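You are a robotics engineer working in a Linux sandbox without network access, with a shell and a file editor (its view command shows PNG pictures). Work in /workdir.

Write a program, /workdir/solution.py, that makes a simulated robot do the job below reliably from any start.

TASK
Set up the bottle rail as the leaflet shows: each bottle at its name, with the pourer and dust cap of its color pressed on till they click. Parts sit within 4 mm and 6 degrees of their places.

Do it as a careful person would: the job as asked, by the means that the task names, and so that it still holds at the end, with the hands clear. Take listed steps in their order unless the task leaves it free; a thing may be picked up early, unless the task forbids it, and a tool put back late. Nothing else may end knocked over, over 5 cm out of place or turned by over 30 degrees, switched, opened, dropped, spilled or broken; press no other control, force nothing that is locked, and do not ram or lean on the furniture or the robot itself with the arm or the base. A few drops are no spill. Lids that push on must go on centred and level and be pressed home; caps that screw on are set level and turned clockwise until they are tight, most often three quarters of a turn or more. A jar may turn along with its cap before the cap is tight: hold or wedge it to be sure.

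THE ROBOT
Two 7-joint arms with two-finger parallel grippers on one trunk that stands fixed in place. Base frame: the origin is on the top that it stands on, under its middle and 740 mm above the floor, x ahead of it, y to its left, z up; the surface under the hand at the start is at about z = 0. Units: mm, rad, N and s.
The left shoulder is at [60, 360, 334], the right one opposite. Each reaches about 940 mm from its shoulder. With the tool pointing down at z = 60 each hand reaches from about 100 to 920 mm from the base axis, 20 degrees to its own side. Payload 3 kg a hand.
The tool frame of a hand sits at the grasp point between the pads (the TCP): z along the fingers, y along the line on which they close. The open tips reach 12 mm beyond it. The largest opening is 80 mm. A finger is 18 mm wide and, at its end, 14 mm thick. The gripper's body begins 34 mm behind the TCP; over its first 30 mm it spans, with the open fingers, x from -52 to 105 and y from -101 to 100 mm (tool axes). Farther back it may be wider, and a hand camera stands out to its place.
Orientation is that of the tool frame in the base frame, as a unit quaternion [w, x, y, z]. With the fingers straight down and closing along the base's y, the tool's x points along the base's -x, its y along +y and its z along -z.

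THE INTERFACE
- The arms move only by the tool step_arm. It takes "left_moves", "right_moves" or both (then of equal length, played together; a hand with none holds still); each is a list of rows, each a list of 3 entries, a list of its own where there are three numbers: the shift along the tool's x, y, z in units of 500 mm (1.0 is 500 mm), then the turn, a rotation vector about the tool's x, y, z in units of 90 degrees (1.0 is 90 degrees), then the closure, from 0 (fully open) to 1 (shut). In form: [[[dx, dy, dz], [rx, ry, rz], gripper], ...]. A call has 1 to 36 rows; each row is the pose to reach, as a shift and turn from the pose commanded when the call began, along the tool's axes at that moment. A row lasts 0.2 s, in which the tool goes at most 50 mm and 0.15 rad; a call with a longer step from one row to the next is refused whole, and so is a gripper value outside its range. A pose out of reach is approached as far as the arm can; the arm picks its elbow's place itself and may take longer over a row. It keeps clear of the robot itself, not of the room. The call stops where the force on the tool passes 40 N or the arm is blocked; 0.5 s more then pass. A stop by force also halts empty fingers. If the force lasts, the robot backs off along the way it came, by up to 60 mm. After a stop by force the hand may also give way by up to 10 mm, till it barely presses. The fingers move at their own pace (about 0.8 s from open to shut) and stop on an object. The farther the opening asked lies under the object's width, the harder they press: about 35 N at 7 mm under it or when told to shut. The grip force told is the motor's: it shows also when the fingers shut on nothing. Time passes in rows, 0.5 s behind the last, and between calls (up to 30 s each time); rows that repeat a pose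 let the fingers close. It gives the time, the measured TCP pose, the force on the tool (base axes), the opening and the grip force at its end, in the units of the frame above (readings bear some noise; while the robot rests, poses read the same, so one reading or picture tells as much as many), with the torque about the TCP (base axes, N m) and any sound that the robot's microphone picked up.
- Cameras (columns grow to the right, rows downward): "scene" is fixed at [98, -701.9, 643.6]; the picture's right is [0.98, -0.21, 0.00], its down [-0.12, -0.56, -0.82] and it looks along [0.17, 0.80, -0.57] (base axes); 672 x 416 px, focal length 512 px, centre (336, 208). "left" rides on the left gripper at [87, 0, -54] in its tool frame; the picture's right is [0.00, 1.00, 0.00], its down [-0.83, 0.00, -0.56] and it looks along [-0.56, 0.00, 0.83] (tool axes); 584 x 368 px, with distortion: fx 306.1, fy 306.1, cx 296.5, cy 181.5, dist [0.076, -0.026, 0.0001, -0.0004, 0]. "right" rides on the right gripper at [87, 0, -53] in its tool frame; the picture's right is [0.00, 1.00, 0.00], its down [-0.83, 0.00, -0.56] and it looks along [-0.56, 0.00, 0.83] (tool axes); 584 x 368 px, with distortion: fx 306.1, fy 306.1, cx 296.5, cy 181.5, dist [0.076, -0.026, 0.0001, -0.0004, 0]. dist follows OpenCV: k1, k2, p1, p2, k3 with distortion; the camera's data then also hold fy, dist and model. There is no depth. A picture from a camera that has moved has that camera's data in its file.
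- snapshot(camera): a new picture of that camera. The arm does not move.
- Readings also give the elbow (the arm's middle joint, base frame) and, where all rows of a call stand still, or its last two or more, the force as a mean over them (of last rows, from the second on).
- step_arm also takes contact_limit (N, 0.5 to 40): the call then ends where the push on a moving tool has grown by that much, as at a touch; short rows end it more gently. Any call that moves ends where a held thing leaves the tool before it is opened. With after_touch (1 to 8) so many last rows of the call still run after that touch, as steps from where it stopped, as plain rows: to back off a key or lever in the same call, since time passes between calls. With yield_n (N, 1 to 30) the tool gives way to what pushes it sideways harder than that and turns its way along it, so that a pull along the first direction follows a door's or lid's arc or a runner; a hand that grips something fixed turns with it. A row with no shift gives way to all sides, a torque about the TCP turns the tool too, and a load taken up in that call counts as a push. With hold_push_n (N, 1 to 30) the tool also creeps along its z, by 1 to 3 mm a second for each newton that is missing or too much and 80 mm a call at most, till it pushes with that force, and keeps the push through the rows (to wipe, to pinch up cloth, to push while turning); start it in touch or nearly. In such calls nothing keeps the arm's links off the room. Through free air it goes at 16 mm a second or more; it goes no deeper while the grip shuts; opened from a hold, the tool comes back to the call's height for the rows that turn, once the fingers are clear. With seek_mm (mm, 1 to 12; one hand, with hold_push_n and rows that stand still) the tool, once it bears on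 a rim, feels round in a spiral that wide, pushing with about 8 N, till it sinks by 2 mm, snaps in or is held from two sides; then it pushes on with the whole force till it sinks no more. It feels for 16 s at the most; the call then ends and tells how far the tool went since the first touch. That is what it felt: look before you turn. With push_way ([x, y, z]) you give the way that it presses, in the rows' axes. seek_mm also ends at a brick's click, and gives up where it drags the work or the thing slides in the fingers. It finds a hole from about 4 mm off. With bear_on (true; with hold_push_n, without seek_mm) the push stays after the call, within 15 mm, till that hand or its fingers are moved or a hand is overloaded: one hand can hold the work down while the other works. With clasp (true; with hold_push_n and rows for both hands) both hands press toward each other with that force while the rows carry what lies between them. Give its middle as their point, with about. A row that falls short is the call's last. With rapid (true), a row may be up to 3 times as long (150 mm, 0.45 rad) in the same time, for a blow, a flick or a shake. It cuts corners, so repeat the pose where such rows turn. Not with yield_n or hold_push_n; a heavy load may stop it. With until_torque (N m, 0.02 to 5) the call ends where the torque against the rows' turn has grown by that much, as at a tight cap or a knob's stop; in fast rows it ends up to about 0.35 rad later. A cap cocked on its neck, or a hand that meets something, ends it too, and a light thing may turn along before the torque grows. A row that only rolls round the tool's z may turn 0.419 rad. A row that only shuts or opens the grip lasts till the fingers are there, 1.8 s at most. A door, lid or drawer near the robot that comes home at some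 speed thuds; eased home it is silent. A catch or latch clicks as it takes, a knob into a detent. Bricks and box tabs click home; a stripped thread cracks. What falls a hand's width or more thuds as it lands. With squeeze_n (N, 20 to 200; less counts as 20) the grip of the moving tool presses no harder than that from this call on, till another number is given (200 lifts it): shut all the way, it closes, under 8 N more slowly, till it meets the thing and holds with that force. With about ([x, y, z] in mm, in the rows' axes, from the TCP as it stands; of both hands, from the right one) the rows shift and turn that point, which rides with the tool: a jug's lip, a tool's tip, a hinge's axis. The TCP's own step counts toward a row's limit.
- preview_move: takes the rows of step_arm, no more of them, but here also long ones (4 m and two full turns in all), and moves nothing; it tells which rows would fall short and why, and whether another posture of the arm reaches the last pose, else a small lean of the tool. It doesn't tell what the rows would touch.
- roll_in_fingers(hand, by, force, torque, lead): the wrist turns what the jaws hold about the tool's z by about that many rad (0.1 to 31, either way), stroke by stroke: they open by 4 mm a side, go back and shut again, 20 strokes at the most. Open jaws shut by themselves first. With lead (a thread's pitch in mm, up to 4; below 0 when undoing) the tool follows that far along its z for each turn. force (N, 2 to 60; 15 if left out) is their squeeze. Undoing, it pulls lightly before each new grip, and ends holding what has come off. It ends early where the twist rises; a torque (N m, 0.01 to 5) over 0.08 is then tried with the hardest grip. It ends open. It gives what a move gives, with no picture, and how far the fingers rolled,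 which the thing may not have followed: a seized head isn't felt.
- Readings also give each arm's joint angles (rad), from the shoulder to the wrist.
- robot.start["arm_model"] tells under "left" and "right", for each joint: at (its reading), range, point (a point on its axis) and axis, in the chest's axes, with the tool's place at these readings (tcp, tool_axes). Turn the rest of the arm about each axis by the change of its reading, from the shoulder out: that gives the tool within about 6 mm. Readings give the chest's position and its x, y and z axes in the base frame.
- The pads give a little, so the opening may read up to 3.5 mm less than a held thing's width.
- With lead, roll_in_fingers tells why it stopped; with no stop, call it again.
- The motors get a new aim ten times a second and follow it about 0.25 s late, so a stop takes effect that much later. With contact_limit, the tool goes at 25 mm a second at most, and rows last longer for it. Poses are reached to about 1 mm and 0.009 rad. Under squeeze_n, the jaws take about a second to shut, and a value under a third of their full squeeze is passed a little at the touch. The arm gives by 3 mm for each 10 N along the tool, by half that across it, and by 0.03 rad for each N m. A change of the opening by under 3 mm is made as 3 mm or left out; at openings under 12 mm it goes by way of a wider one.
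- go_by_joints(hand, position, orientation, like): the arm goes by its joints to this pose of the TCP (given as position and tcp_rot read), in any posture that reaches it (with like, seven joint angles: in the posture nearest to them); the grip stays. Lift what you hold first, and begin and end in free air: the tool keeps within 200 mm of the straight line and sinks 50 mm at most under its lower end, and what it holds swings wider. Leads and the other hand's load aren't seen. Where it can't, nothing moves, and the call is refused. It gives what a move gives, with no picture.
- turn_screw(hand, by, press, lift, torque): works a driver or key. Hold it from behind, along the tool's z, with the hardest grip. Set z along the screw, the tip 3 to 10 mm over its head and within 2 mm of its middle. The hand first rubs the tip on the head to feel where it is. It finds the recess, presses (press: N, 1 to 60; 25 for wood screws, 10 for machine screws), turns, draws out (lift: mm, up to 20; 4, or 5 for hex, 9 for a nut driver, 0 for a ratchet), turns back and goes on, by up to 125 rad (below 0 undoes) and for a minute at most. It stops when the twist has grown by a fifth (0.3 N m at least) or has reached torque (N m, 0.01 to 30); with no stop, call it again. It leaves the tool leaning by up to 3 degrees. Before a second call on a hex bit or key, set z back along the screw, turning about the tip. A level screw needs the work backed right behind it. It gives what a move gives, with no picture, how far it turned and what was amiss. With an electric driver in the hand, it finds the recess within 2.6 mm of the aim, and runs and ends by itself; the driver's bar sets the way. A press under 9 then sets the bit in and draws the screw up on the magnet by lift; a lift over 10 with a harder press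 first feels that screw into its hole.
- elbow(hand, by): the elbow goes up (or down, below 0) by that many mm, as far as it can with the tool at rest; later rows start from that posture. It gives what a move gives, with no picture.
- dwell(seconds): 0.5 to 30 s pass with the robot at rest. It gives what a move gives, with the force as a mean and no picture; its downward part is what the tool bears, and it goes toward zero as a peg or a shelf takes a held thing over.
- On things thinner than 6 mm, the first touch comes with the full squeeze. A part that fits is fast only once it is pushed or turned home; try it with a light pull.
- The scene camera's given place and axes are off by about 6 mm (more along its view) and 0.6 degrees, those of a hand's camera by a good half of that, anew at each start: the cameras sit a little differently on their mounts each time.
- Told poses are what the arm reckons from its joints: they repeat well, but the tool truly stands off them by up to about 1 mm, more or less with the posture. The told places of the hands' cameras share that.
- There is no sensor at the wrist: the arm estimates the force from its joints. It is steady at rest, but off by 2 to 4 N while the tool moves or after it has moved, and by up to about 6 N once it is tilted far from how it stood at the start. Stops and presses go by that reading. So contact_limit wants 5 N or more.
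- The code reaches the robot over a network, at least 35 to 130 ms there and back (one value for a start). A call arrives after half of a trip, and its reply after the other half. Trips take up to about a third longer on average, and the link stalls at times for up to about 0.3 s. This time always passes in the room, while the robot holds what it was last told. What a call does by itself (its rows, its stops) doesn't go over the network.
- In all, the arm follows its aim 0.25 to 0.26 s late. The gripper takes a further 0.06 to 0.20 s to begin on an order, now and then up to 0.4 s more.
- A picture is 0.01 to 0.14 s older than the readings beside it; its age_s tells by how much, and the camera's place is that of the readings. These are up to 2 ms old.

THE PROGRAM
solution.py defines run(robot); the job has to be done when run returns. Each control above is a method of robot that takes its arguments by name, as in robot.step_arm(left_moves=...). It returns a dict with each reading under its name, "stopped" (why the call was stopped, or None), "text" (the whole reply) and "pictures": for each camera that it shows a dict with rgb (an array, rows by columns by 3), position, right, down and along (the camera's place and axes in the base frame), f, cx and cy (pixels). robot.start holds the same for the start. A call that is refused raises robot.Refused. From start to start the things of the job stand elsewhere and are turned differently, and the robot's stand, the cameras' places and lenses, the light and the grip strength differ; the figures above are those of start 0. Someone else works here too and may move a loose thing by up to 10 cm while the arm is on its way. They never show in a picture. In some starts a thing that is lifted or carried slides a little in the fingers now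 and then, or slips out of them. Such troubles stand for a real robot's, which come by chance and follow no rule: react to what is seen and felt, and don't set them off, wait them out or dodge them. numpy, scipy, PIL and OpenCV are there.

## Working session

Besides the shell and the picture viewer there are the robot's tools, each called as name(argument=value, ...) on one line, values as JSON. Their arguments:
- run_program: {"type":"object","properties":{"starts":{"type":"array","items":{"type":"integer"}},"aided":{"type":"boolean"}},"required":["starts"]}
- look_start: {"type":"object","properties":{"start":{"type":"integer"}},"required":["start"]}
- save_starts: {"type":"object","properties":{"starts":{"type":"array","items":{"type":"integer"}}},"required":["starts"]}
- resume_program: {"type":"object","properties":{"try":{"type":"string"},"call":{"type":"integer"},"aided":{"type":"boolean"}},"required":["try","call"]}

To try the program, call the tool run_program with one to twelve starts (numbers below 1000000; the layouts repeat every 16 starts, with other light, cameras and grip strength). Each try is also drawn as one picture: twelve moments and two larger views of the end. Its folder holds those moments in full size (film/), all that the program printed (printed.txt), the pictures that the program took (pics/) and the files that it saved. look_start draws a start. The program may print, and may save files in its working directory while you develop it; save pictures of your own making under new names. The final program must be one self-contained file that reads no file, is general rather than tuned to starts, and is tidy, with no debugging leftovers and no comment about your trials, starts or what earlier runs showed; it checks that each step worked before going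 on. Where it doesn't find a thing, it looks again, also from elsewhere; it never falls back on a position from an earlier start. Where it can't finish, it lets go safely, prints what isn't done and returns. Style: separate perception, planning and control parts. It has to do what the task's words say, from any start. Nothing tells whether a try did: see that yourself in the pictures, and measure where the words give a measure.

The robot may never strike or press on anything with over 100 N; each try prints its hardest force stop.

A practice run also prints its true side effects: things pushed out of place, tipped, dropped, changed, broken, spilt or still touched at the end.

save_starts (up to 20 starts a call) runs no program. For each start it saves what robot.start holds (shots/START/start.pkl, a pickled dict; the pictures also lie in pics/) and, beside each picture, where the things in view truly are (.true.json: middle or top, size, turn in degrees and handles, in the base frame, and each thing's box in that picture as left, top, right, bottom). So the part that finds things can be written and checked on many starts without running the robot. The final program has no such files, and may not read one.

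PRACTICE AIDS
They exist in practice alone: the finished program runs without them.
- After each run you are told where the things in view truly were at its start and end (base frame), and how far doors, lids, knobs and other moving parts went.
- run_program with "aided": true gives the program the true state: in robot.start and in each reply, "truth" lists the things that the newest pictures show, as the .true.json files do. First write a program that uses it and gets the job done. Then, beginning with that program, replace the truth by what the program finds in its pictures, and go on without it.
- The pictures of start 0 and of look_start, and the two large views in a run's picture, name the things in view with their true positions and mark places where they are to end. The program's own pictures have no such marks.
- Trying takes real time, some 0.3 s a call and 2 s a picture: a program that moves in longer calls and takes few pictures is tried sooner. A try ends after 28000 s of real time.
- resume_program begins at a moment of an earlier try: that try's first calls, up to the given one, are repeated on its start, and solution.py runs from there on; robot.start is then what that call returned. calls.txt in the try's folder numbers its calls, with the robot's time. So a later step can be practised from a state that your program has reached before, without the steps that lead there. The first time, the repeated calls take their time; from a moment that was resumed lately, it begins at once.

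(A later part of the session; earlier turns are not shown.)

run_program(starts=[1000,1001,1002,1003,1004,1005,1006,1007,1008,1009], aided=true)

```text
start 1000: the program ran to its end; ended at 828 s after 540 calls; force stops 0; side effects: none; picture: runs/031_start1000/film.png
truly, at the start (base frame, mm): bottle rail middle [276.0, 17.0, 25.0], turned -90.0 degrees; small light rum bottle middle [361.0, 373.0, 78.0], turned 17.0 degrees; small gold rum bottle middle [468.0, 155.0, 78.0], turned 23.0 degrees; small dark rum bottle middle [173.0, 220.0, 78.0], turned 162.0 degrees; small lime juice bottle middle [577.0, 352.0, 78.0], turned -85.0 degrees; blue pourer middle [473.0, -228.0, 14.0], turned 30.0 degrees; blue dust cap middle [318.0, -338.0, 8.0], turned 174.0 degrees; yellow pourer middle [385.0, -156.0, 42.0], turned -70.0 degrees; red pourer middle [487.0, -284.0, 14.0], turned -9.0 degrees; red dust cap middle [395.0, -82.0, 8.0], turned -146.0 degrees; green pourer middle [402.0, -203.0, 42.0], turned -70.0 degrees; green dust cap middle [210.0, -314.0, 8.0], turned -165.0 degrees; leaflet middle [647.0, 45.0, 133.0], turned -94.0 degrees; drying block middle [410.0, -226.0, 14.0], turned -70.0 degrees
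truly, at the end (base frame, mm): bottle rail middle [276.0, 17.0, 25.0], turned -90.0 degrees; small light rum bottle middle [278.0, 129.0, 86.0], turned -44.0 degrees; small gold rum bottle middle [275.0, 56.0, 86.0], turned -12.0 degrees; small dark rum bottle middle [277.0, -21.0, 86.0], turned -118.0 degrees; small lime juice bottle middle [276.0, -94.0, 86.0], turned -142.0 degrees; blue pourer middle [278.0, 129.0, 177.0], turned 92.0 degrees; blue dust cap middle [278.0, 129.0, 199.0], turned 9.0 degrees; yellow pourer middle [275.0, 56.0, 177.0], turned -59.0 degrees; yellow dust cap middle [158.0, -243.0, 8.0], turned -100.0 degrees; red pourer middle [277.0, -21.0, 177.0], turned 7.0 degrees; red dust cap middle [277.0, -21.0, 199.0], turned 32.0 degrees; green pourer middle [276.0, -94.0, 177.0], turned -60.0 degrees; green dust cap middle [276.0, -94.0, 199.0], turned -67.0 degrees
The blue bottle is in place.
Trying again: the yellow bottle does not go home.
The green bottle is in place.
The yellow bottle is in place.
The red bottle is in place.
The green pourer is in place.
The yellow pourer is in place.
Trying again: the red pourer lies otherwise than planned.
The red pourer is in place.
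The blue pourer is in place.
The blue cap is in place.
The red cap is in place.
The green cap is in place.
Trying again: the yellow cap has moved.
Trying again: the left arm has no free way home.
Trying again: the left arm has no free way home.
Trying again: the left arm has no free way home.
Trying again: the left arm has no free way home.
Trying again: the left arm has no free way home.
Trying again: the left arm has no free way home.
Trying again: the left arm has no free way home.
Not done: yellow cap.

start 1001: the program ran to its end; ended at 658 s after 434 calls; force stops 0; side effects: none; picture: runs/031_start1001/film.png
truly, at the start (base frame, mm): bottle rail middle [297.0, 150.0, 25.0], turned 0.0 degrees; small light rum bottle middle [248.0, 439.0, 78.0], turned -10.0 degrees; small gold rum bottle middle [439.0, 310.0, 78.0], turned -13.0 degrees; small dark rum bottle middle [246.0, 333.0, 78.0], turned -52.0 degrees; small lime juice bottle middle [517.0, 482.0, 78.0], turned -100.0 degrees; blue pourer middle [427.0, -202.0, 42.0], turned -89.0 degrees; blue dust cap middle [88.0, -224.0, 8.0], turned -86.0 degrees; yellow pourer middle [425.0, -102.0, 42.0], turned -89.0 degrees; yellow dust cap middle [338.0, -101.0, 8.0], turned 104.0 degrees; red pourer middle [428.0, -252.0, 42.0], turned -89.0 degrees; red dust cap middle [273.0, -65.0, 8.0], turned 140.0 degrees; green pourer middle [426.0, -152.0, 42.0], turned -89.0 degrees; green dust cap middle [303.0, -224.0, 8.0], turned 104.0 degrees; leaflet middle [611.0, 127.0, 133.0], turned -98.0 degrees; drying block middle [426.0, -177.0, 14.0], turned -89.0 degrees
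truly, at the end (base frame, mm): bottle rail middle [297.0, 150.0, 25.0], turned 0.0 degrees; small light rum bottle middle [186.0, 152.0, 86.0], turned -129.0 degrees; small gold rum bottle middle [261.0, 149.0, 86.0], turned -12.0 degrees; small dark rum bottle middle [332.0, 149.0, 86.0], turned -33.0 degrees; small lime juice bottle middle [406.0, 148.0, 86.0], turned -163.0 degrees; blue pourer middle [186.0, 152.0, 177.0], turned -69.0 degrees; blue dust cap middle [186.0, 152.0, 199.0], turned -157.0 degrees; yellow pourer middle [261.0, 149.0, 177.0], turned -37.0 degrees; yellow dust cap middle [261.0, 149.0, 199.0], turned -102.0 degrees; red pourer middle [332.0, 149.0, 177.0], turned -68.0 degrees; red dust cap middle [332.0, 149.0, 199.0], turned -66.0 degrees; green pourer middle [406.0, 148.0, 177.0], turned -65.0 degrees; green dust cap middle [406.0, 148.0, 199.0], turned -81.0 degrees
The yellow bottle is in place.
The red bottle is in place.
The green bottle is in place.
The blue bottle is in place.
The yellow pourer is in place.
The red pourer is in place.
The blue pourer is in place.
The green pourer is in place.
The yellow cap is in place.
The red cap is in place.
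The green cap is in place.
The blue cap is in place.
The bottle rail is set up.

start 1002: the program ran to its end; ended at 721 s after 479 calls; force stops 0; side effects: none; picture: runs/031_start1002/film.png
truly, at the start (base frame, mm): bottle rail middle [309.0, 84.0, 25.0], turned 171.0 degrees; small light rum bottle middle [209.0, 387.0, 78.0], turned -45.0 degrees; small gold rum bottle middle [334.0, 245.0, 78.0], turned 25.0 degrees; small dark rum bottle middle [404.0, 386.0, 78.0], turned 102.0 degrees; small lime juice bottle middle [433.0, 489.0, 78.0], turned 33.0 degrees; blue pourer middle [390.0, -190.0, 42.0], turned -76.0 degrees; blue dust cap middle [105.0, -176.0, 8.0], turned 11.0 degrees; yellow pourer middle [366.0, -93.0, 42.0], turned -76.0 degrees; yellow dust cap middle [191.0, -197.0, 8.0], turned 79.0 degrees; red pourer middle [304.0, -325.0, 19.0], turned -120.0 degrees; red dust cap middle [200.0, -86.0, 8.0], turned 15.0 degrees; green pourer middle [378.0, -142.0, 42.0], turned -76.0 degrees; green dust cap middle [245.0, -132.0, 8.0], turned 136.0 degrees; drying block middle [384.0, -166.0, 14.0], turned -76.0 degrees; leaflet middle [624.0, 79.0, 133.0], turned -82.0 degrees
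truly, at the end (base frame, mm): bottle rail middle [309.0, 84.0, 25.0], turned 171.0 degrees; small light rum bottle middle [419.0, 68.0, 86.0], turned -154.0 degrees; small gold rum bottle middle [344.0, 78.0, 86.0], turned 7.0 degrees; small dark rum bottle middle [273.0, 91.0, 86.0], turned 101.0 degrees; small lime juice bottle middle [199.0, 102.0, 86.0], turned -38.0 degrees; blue pourer middle [419.0, 68.0, 177.0], turned -47.0 degrees; blue dust cap middle [419.0, 68.0, 199.0], turned -47.0 degrees; yellow pourer middle [344.0, 78.0, 177.0], turned -32.0 degrees; yellow dust cap middle [344.0, 78.0, 199.0], turned -123.0 degrees; red pourer middle [273.0, 91.0, 177.0], turned -142.0 degrees; red dust cap middle [273.0, 91.0, 199.0], turned -112.0 degrees; green pourer middle [199.0, 102.0, 177.0], turned -18.0 degrees; green dust cap middle [199.0, 102.0, 199.0], turned -101.0 degrees
The yellow bottle is in place.
The red bottle is in place.
The green bottle is in place.
The blue bottle is in place.
The blue pourer is in place.
The yellow pourer is in place.
The green pourer is in place.
The red pourer is in place.
Trying again: the red cap slipped out of the fingers.
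The yellow cap is in place.
Trying again: the blue cap slipped out of the fingers.
The blue cap is in place.
The green cap is in place.
The red cap is in place.
The bottle rail is set up.

start 1003: the program ran to its end; ended at 763 s after 478 calls; force stops 0; side effects: none; picture: runs/031_start1003/film.png
truly, at the start (base frame, mm): bottle rail middle [264.0, 128.0, 25.0], turned 135.0 degrees; small light rum bottle middle [179.0, 441.0, 78.0], turned 123.0 degrees; small gold rum bottle middle [467.0, 440.0, 78.0], turned -160.0 degrees; small dark rum bottle middle [427.0, 355.0, 78.0], turned 8.0 degrees; small lime juice bottle middle [337.0, 455.0, 78.0], turned -78.0 degrees; blue pourer middle [397.0, -247.0, 42.0], turned -89.0 degrees; blue dust cap middle [304.0, -318.0, 8.0], turned -74.0 degrees; yellow pourer middle [385.0, -79.0, 19.0], turned -43.0 degrees; red pourer middle [398.0, -297.0, 42.0], turned -89.0 degrees; red dust cap middle [201.0, -68.0, 8.0], turned 42.0 degrees; green pourer middle [397.0, -197.0, 42.0], turned -89.0 degrees; green dust cap middle [259.0, -204.0, 8.0], turned -172.0 degrees; leaflet middle [594.0, 79.0, 133.0], turned -107.0 degrees; drying block middle [397.0, -222.0, 14.0], turned -89.0 degrees
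truly, at the end (base frame, mm): bottle rail middle [264.0, 128.0, 25.0], turned 135.0 degrees; small light rum bottle middle [341.0, 49.0, 86.0], turned 133.0 degrees; small gold rum bottle middle [291.0, 101.0, 86.0], turned 136.0 degrees; small dark rum bottle middle [237.0, 154.0, 86.0], turned 18.0 degrees; small lime juice bottle middle [187.0, 206.0, 86.0], turned -117.0 degrees; blue pourer middle [341.0, 49.0, 177.0], turned -59.0 degrees; blue dust cap middle [341.0, 49.0, 199.0], turned 37.0 degrees; yellow pourer middle [291.0, 101.0, 177.0], turned 32.0 degrees; yellow dust cap middle [291.0, 101.0, 199.0], turned 62.0 degrees; red pourer middle [237.0, 154.0, 177.0], turned -58.0 degrees; red dust cap middle [237.0, 154.0, 199.0], turned 63.0 degrees
The red bottle is in place.
Trying again: the yellow bottle slipped out of the fingers.
The yellow bottle is in place.
The green bottle is in place.
The blue bottle is in place.
The red pourer is in place.
The blue pourer is in place.
The green pourer is in place.
The yellow pourer is in place.
The red cap is in place.
Trying again: the blue cap lies otherwise than planned.
The blue cap is in place.
The green cap is in place.
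The yellow cap is in place.
The bottle rail is set up.

start 1004: the program ran to its end; ended at 826 s after 505 calls; force stops 0; side effects: none; picture: runs/031_start1004/film.png
truly, at the start (base frame, mm): bottle rail middle [352.0, 130.0, 25.0], turned 144.0 degrees; small light rum bottle middle [199.0, 433.0, 78.0], turned -117.0 degrees; small gold rum bottle middle [615.0, 342.0, 78.0], turned 64.0 degrees; small dark rum bottle middle [370.0, 389.0, 78.0], turned -154.0 degrees; small lime juice bottle middle [526.0, 429.0, 78.0], turned -1.0 degrees; blue pourer middle [362.0, -218.0, 42.0], turned -103.0 degrees; blue dust cap middle [146.0, -238.0, 8.0], turned 37.0 degrees; yellow pourer middle [384.0, -121.0, 42.0], turned -103.0 degrees; yellow dust cap middle [154.0, -116.0, 8.0], turned 53.0 degrees; red pourer middle [460.0, -319.0, 19.0], turned -136.0 degrees; red dust cap middle [268.0, -98.0, 8.0], turned -174.0 degrees; green pourer middle [373.0, -169.0, 42.0], turned -103.0 degrees; green dust cap middle [280.0, -261.0, 8.0], turned 37.0 degrees; leaflet middle [641.0, 26.0, 133.0], turned -83.0 degrees; drying block middle [367.0, -194.0, 14.0], turned -103.0 degrees
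truly, at the end (base frame, mm): bottle rail middle [352.0, 130.0, 25.0], turned 144.0 degrees; small light rum bottle middle [440.0, 66.0, 86.0], turned 156.0 degrees; small gold rum bottle middle [382.0, 109.0, 86.0], turned 61.0 degrees; small dark rum bottle middle [324.0, 152.0, 86.0], turned -103.0 degrees; small lime juice bottle middle [263.0, 195.0, 86.0], turned -101.0 degrees; blue pourer middle [440.0, 66.0, 177.0], turned -113.0 degrees; blue dust cap middle [440.0, 66.0, 199.0], turned -48.0 degrees; yellow pourer middle [382.0, 109.0, 177.0], turned -71.0 degrees; yellow dust cap middle [382.0, 109.0, 199.0], turned -62.0 degrees; red pourer middle [324.0, 152.0, 177.0], turned -142.0 degrees; red dust cap middle [324.0, 152.0, 199.0], turned 28.0 degrees; green pourer middle [263.0, 195.0, 177.0], turned 176.0 degrees; green dust cap middle [263.0, 195.0, 199.0], turned 36.0 degrees
The red bottle is in place.
The yellow bottle is in place.
The green bottle is in place.
The blue bottle is in place.
The yellow pourer is in place.
The red pourer is in place.
The blue pourer is in place.
The green pourer is in place.
Trying again: the yellow cap slipped out of the fingers.
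The red cap is in place.
The yellow cap is in place.
Trying again: the blue cap lies otherwise than planned.
The green cap is in place.
Trying again: the blue cap slipped out of the fingers.
The blue cap is in place.
The bottle rail is set up.

start 1005: the program ran to its end; ended at 861 s after 523 calls; force stops 0; side effects: none; picture: runs/031_start1005/film.png
truly, at the start (base frame, mm): bottle rail middle [293.0, 103.0, 25.0], turned -96.0 degrees; small light rum bottle middle [264.0, 510.0, 78.0], turned 149.0 degrees; small gold rum bottle middle [403.0, 300.0, 78.0], turned -170.0 degrees; small dark rum bottle middle [149.0, 203.0, 78.0], turned 110.0 degrees; small lime juice bottle middle [463.0, 393.0, 78.0], turned -66.0 degrees; blue pourer middle [264.0, -173.0, 19.0], turned -124.0 degrees; yellow pourer middle [388.0, -113.0, 42.0], turned -88.0 degrees; yellow dust cap middle [200.0, -162.0, 8.0], turned 78.0 degrees; red pourer middle [480.0, -293.0, 19.0], turned 119.0 degrees; red dust cap middle [316.0, -94.0, 8.0], turned 114.0 degrees; green pourer middle [390.0, -163.0, 42.0], turned -88.0 degrees; green dust cap middle [247.0, -272.0, 8.0], turned 42.0 degrees; leaflet middle [581.0, -17.0, 133.0], turned -93.0 degrees; drying block middle [391.0, -188.0, 14.0], turned -88.0 degrees
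truly, at the end (base frame, mm): bottle rail middle [293.0, 103.0, 25.0], turned -96.0 degrees; small light rum bottle middle [306.0, 214.0, 86.0], turned 149.0 degrees; small gold rum bottle middle [296.0, 141.0, 86.0], turned 150.0 degrees; small dark rum bottle middle [290.0, 66.0, 86.0], turned 62.0 degrees; small lime juice bottle middle [280.0, -8.0, 86.0], turned -92.0 degrees; blue pourer middle [306.0, 214.0, 177.0], turned 17.0 degrees; blue dust cap middle [306.0, 214.0, 199.0], turned 33.0 degrees; yellow pourer middle [296.0, 141.0, 177.0], turned -136.0 degrees; yellow dust cap middle [296.0, 141.0, 199.0], turned -32.0 degrees; red pourer middle [290.0, 66.0, 177.0], turned -59.0 degrees; red dust cap middle [290.0, 66.0, 199.0], turned -33.0 degrees; green pourer middle [280.0, -8.0, 177.0], turned -67.0 degrees; green dust cap middle [280.0, -8.0, 199.0], turned -23.0 degrees
The yellow bottle is in place.
The green bottle is in place.
The red bottle is in place.
The blue bottle is in place.
The green pourer is in place.
The yellow pourer is in place.
The blue pourer is in place.
The red pourer is in place.
Trying again: the green cap slipped out of the fingers.
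The green cap is in place.
Trying again: the yellow cap slipped out of the fingers.
The yellow cap is in place.
The red cap is in place.
Trying again: the blue cap slipped out of the fingers.
The blue cap is in place.
The bottle rail is set up.

start 1006: the program ran to its end; ended at 725 s after 462 calls; force stops 0; side effects: none; picture: runs/031_start1006/film.png
truly, at the start (base frame, mm): bottle rail middle [336.0, 262.0, 25.0], turned -136.0 degrees; small light rum bottle middle [137.0, 464.0, 78.0], turned 35.0 degrees; small gold rum bottle middle [483.0, 454.0, 78.0], turned -74.0 degrees; small dark rum bottle middle [282.0, 507.0, 78.0], turned -119.0 degrees; small lime juice bottle middle [487.0, 601.0, 78.0], turned -13.0 degrees; blue pourer middle [436.0, -98.0, 42.0], turned -90.0 degrees; blue dust cap middle [168.0, -202.0, 8.0], turned -161.0 degrees; yellow pourer middle [436.0, 2.0, 42.0], turned -90.0 degrees; yellow dust cap middle [210.0, 72.0, 8.0], turned 145.0 degrees; red pourer middle [499.0, -246.0, 19.0], turned -12.0 degrees; red dust cap middle [186.0, -13.0, 8.0], turned -65.0 degrees; green pourer middle [436.0, -48.0, 42.0], turned -90.0 degrees; green dust cap middle [252.0, -71.0, 8.0], turned -109.0 degrees; leaflet middle [629.0, 71.0, 133.0], turned -82.0 degrees; drying block middle [436.0, -73.0, 14.0], turned -90.0 degrees
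truly, at the end (base frame, mm): bottle rail middle [336.0, 262.0, 25.0], turned -136.0 degrees; small light rum bottle middle [415.0, 337.0, 86.0], turned 45.0 degrees; small gold rum bottle middle [364.0, 289.0, 86.0], turned -96.0 degrees; small dark rum bottle middle [310.0, 236.0, 86.0], turned 152.0 degrees; small lime juice bottle middle [256.0, 183.0, 86.0], turned -13.0 degrees; blue pourer middle [415.0, 337.0, 177.0], turned -53.0 degrees; blue dust cap middle [415.0, 337.0, 199.0], turned 29.0 degrees; yellow pourer middle [364.0, 289.0, 177.0], turned -78.0 degrees; yellow dust cap middle [364.0, 289.0, 199.0], turned -72.0 degrees; red pourer middle [310.0, 236.0, 177.0], turned -49.0 degrees; red dust cap middle [310.0, 236.0, 199.0], turned -19.0 degrees; green pourer middle [256.0, 183.0, 177.0], turned -63.0 degrees; green dust cap middle [256.0, 183.0, 199.0], turned -57.0 degrees
The yellow bottle is in place.
The green bottle is in place.
The red bottle is in place.
The blue bottle is in place.
The blue pourer is in place.
The red pourer is in place.
The yellow pourer is in place.
The green pourer is in place.
The red cap is in place.
The green cap is in place.
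The blue cap is in place.
Trying again: the yellow cap slipped out of the fingers.
The yellow cap is in place.
The bottle rail is set up.

start 1007: the program ran to its end; ended at 857 s after 501 calls; force stops 0; side effects: none; picture: runs/031_start1007/film.png
truly, at the start (base frame, mm): bottle rail middle [272.0, 166.0, 25.0], turned -21.0 degrees; small light rum bottle middle [348.0, 552.0, 78.0], turned -19.0 degrees; small gold rum bottle middle [437.0, 409.0, 78.0], turned -170.0 degrees; small dark rum bottle middle [306.0, 329.0, 78.0], turned -122.0 degrees; small lime juice bottle middle [431.0, 502.0, 78.0], turned -18.0 degrees; blue pourer middle [494.0, -150.0, 19.0], turned 97.0 degrees; blue dust cap middle [170.0, -158.0, 8.0], turned 102.0 degrees; yellow pourer middle [352.0, 22.0, 42.0], turned -81.0 degrees; yellow dust cap middle [176.0, 4.0, 8.0], turned 5.0 degrees; red pourer middle [404.0, -269.0, 19.0], turned -15.0 degrees; red dust cap middle [265.0, -10.0, 8.0], turned 92.0 degrees; green pourer middle [360.0, -27.0, 42.0], turned -81.0 degrees; green dust cap middle [300.0, -242.0, 8.0], turned 85.0 degrees; leaflet middle [590.0, 167.0, 133.0], turned -90.0 degrees; drying block middle [364.0, -52.0, 14.0], turned -81.0 degrees
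truly, at the end (base frame, mm): bottle rail middle [272.0, 166.0, 25.0], turned -21.0 degrees; small light rum bottle middle [168.0, 204.0, 86.0], turned -148.0 degrees; small gold rum bottle middle [238.0, 179.0, 86.0], turned 178.0 degrees; small dark rum bottle middle [306.0, 154.0, 86.0], turned -102.0 degrees; small lime juice bottle middle [377.0, 126.0, 86.0], turned -47.0 degrees; blue pourer middle [168.0, 204.0, 177.0], turned -110.0 degrees; blue dust cap middle [168.0, 204.0, 199.0], turned -105.0 degrees; yellow pourer middle [238.0, 179.0, 177.0], turned -76.0 degrees; yellow dust cap middle [238.0, 179.0, 199.0], turned -110.0 degrees; red pourer middle [306.0, 154.0, 177.0], turned 50.0 degrees; red dust cap middle [306.0, 154.0, 199.0], turned -68.0 degrees; green pourer middle [377.0, 126.0, 177.0], turned -85.0 degrees; green dust cap middle [377.0, 126.0, 199.0], turned -47.0 degrees
The yellow bottle is in place.
The red bottle is in place.
Trying again: the green bottle slipped out of the fingers.
The green bottle is in place.
Trying again: the blue bottle slipped out of the fingers.
The blue bottle is in place.
The yellow pourer is in place.
The green pourer is in place.
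The red pourer is in place.
The blue pourer is in place.
Trying again: the green cap slipped out of the fingers.
The blue cap is in place.
The yellow cap is in place.
The red cap is in place.
The green cap is in place.
The bottle rail is set up.

start 1008: the program ran to its end; ended at 819 s after 545 calls; force stops 0; side effects: none; picture: runs/031_start1008/film.png
truly, at the start (base frame, mm): bottle rail middle [338.0, 52.0, 25.0], turned 9.0 degrees; small light rum bottle middle [262.0, 373.0, 78.0], turned -64.0 degrees; small gold rum bottle middle [437.0, 215.0, 78.0], turned 160.0 degrees; small dark rum bottle middle [307.0, 266.0, 78.0], turned 65.0 degrees; small lime juice bottle middle [394.0, 327.0, 78.0], turned 7.0 degrees; blue pourer middle [355.0, -269.0, 42.0], turned -92.0 degrees; blue dust cap middle [173.0, -189.0, 8.0], turned 90.0 degrees; yellow pourer middle [389.0, -124.0, 19.0], turned 55.0 degrees; yellow dust cap middle [184.0, -77.0, 8.0], turned -135.0 degrees; red pourer middle [423.0, -279.0, 19.0], turned 128.0 degrees; red dust cap middle [278.0, -72.0, 8.0], turned 14.0 degrees; green pourer middle [356.0, -219.0, 42.0], turned -92.0 degrees; green dust cap middle [279.0, -166.0, 8.0], turned 125.0 degrees; leaflet middle [650.0, 43.0, 133.0], turned -85.0 degrees; drying block middle [356.0, -244.0, 14.0], turned -92.0 degrees
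truly, at the end (base frame, mm): bottle rail middle [338.0, 52.0, 25.0], turned 9.0 degrees; small light rum bottle middle [227.0, 34.0, 86.0], turned -134.0 degrees; small gold rum bottle middle [301.0, 46.0, 86.0], turned 155.0 degrees; small dark rum bottle middle [375.0, 58.0, 86.0], turned 76.0 degrees; small lime juice bottle middle [449.0, 67.0, 86.0], turned 29.0 degrees; blue pourer middle [227.0, 34.0, 177.0], turned -52.0 degrees; blue dust cap middle [227.0, 34.0, 199.0], turned -74.0 degrees; yellow pourer middle [301.0, 46.0, 177.0], turned -105.0 degrees; yellow dust cap middle [301.0, 46.0, 199.0], turned -58.0 degrees; red pourer middle [375.0, 58.0, 177.0], turned -91.0 degrees; red dust cap middle [375.0, 58.0, 199.0], turned -57.0 degrees; green pourer middle [449.0, 67.0, 177.0], turned -62.0 degrees; green dust cap middle [449.0, 67.0, 199.0], turned -57.0 degrees
The yellow bottle is in place.
The red bottle is in place.
The green bottle is in place.
Trying again: the blue bottle does not go home.
The blue bottle is in place.
The green pourer is in place.
The blue pourer is in place.
The red pourer is in place.
Trying again: the yellow pourer lies otherwise than planned.
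The yellow pourer is in place.
Trying again: the green cap has moved.
The blue cap is in place.
The green cap is in place.
The yellow cap is in place.
The red cap is in place.
The bottle rail is set up.

start 1009: the program ran to its end; ended at 697 s after 450 calls; force stops 0; side effects: none; picture: runs/031_start1009/film.png
truly, at the start (base frame, mm): bottle rail middle [274.0, 55.0, 25.0], turned 164.0 degrees; small light rum bottle middle [287.0, 403.0, 78.0], turned 100.0 degrees; small gold rum bottle middle [495.0, 236.0, 78.0], turned -108.0 degrees; small dark rum bottle middle [333.0, 251.0, 78.0], turned -84.0 degrees; small lime juice bottle middle [417.0, 358.0, 78.0], turned -13.0 degrees; blue pourer middle [432.0, -265.0, 19.0], turned 65.0 degrees; blue dust cap middle [211.0, -247.0, 8.0], turned 104.0 degrees; yellow pourer middle [472.0, -58.0, 19.0], turned 2.0 degrees; yellow dust cap middle [214.0, -117.0, 8.0], turned -39.0 degrees; red pourer middle [487.0, -293.0, 19.0], turned 132.0 degrees; red dust cap middle [335.0, -98.0, 8.0], turned -161.0 degrees; green pourer middle [494.0, -157.0, 19.0], turned -20.0 degrees; green dust cap middle [311.0, -258.0, 16.0], turned -95.0 degrees; leaflet middle [656.0, 40.0, 133.0], turned -92.0 degrees; drying block middle [385.0, -250.0, 14.0], turned -90.0 degrees
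truly, at the end (base frame, mm): bottle rail middle [274.0, 55.0, 25.0], turned 164.0 degrees; small light rum bottle middle [381.0, 25.0, 86.0], turned 119.0 degrees; small gold rum bottle middle [309.0, 45.0, 86.0], turned -109.0 degrees; small dark rum bottle middle [239.0, 64.0, 86.0], turned -136.0 degrees; small lime juice bottle middle [167.0, 84.0, 86.0], turned 116.0 degrees; blue pourer middle [381.0, 25.0, 177.0], turned -61.0 degrees; blue dust cap middle [381.0, 25.0, 199.0], turned -49.0 degrees; yellow pourer middle [309.0, 45.0, 177.0], turned 60.0 degrees; yellow dust cap middle [309.0, 45.0, 199.0], turned -122.0 degrees; red pourer middle [239.0, 64.0, 177.0], turned 61.0 degrees; red dust cap middle [239.0, 64.0, 199.0], turned -104.0 degrees; green pourer middle [167.0, 84.0, 177.0], turned -139.0 degrees; green dust cap middle [167.0, 84.0, 199.0], turned 114.0 degrees
The yellow bottle is in place.
The red bottle is in place.
The green bottle is in place.
The blue bottle is in place.
The red pourer is in place.
The green pourer is in place.
The yellow pourer is in place.
The blue pourer is in place.
The green cap is in place.
The yellow cap is in place.
The red cap is in place.
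The blue cap is in place.
The bottle rail is set up.
```

```bash
cd /workdir; ls; wc -l src/*.py; ls runs | tail -20
```

```text
build.sh
pics
runs
shots
solution.py
src
src_v1
src_v2
src_v3
src_v4
src_v5
start0
tmp
   197 src/ctl.py
   549 src/job.py
   131 src/kin.py
    45 src/obst.py
   315 src/p1_common.py
   420 src/plan.py
   187 src/see1.py
    22 src/see2.py
   233 src/see3.py
   136 src/see4.py
  2235 total
026_start76
027_start67
027_start71
028_start71
028_start72
028_start74
028_start76
029_start72
030_start72
031_start1000
031_start1001
031_start1002
031_start1003
031_start1004
031_start1005
031_start1006
031_start1007
031_start1008
031_start1009
held
```

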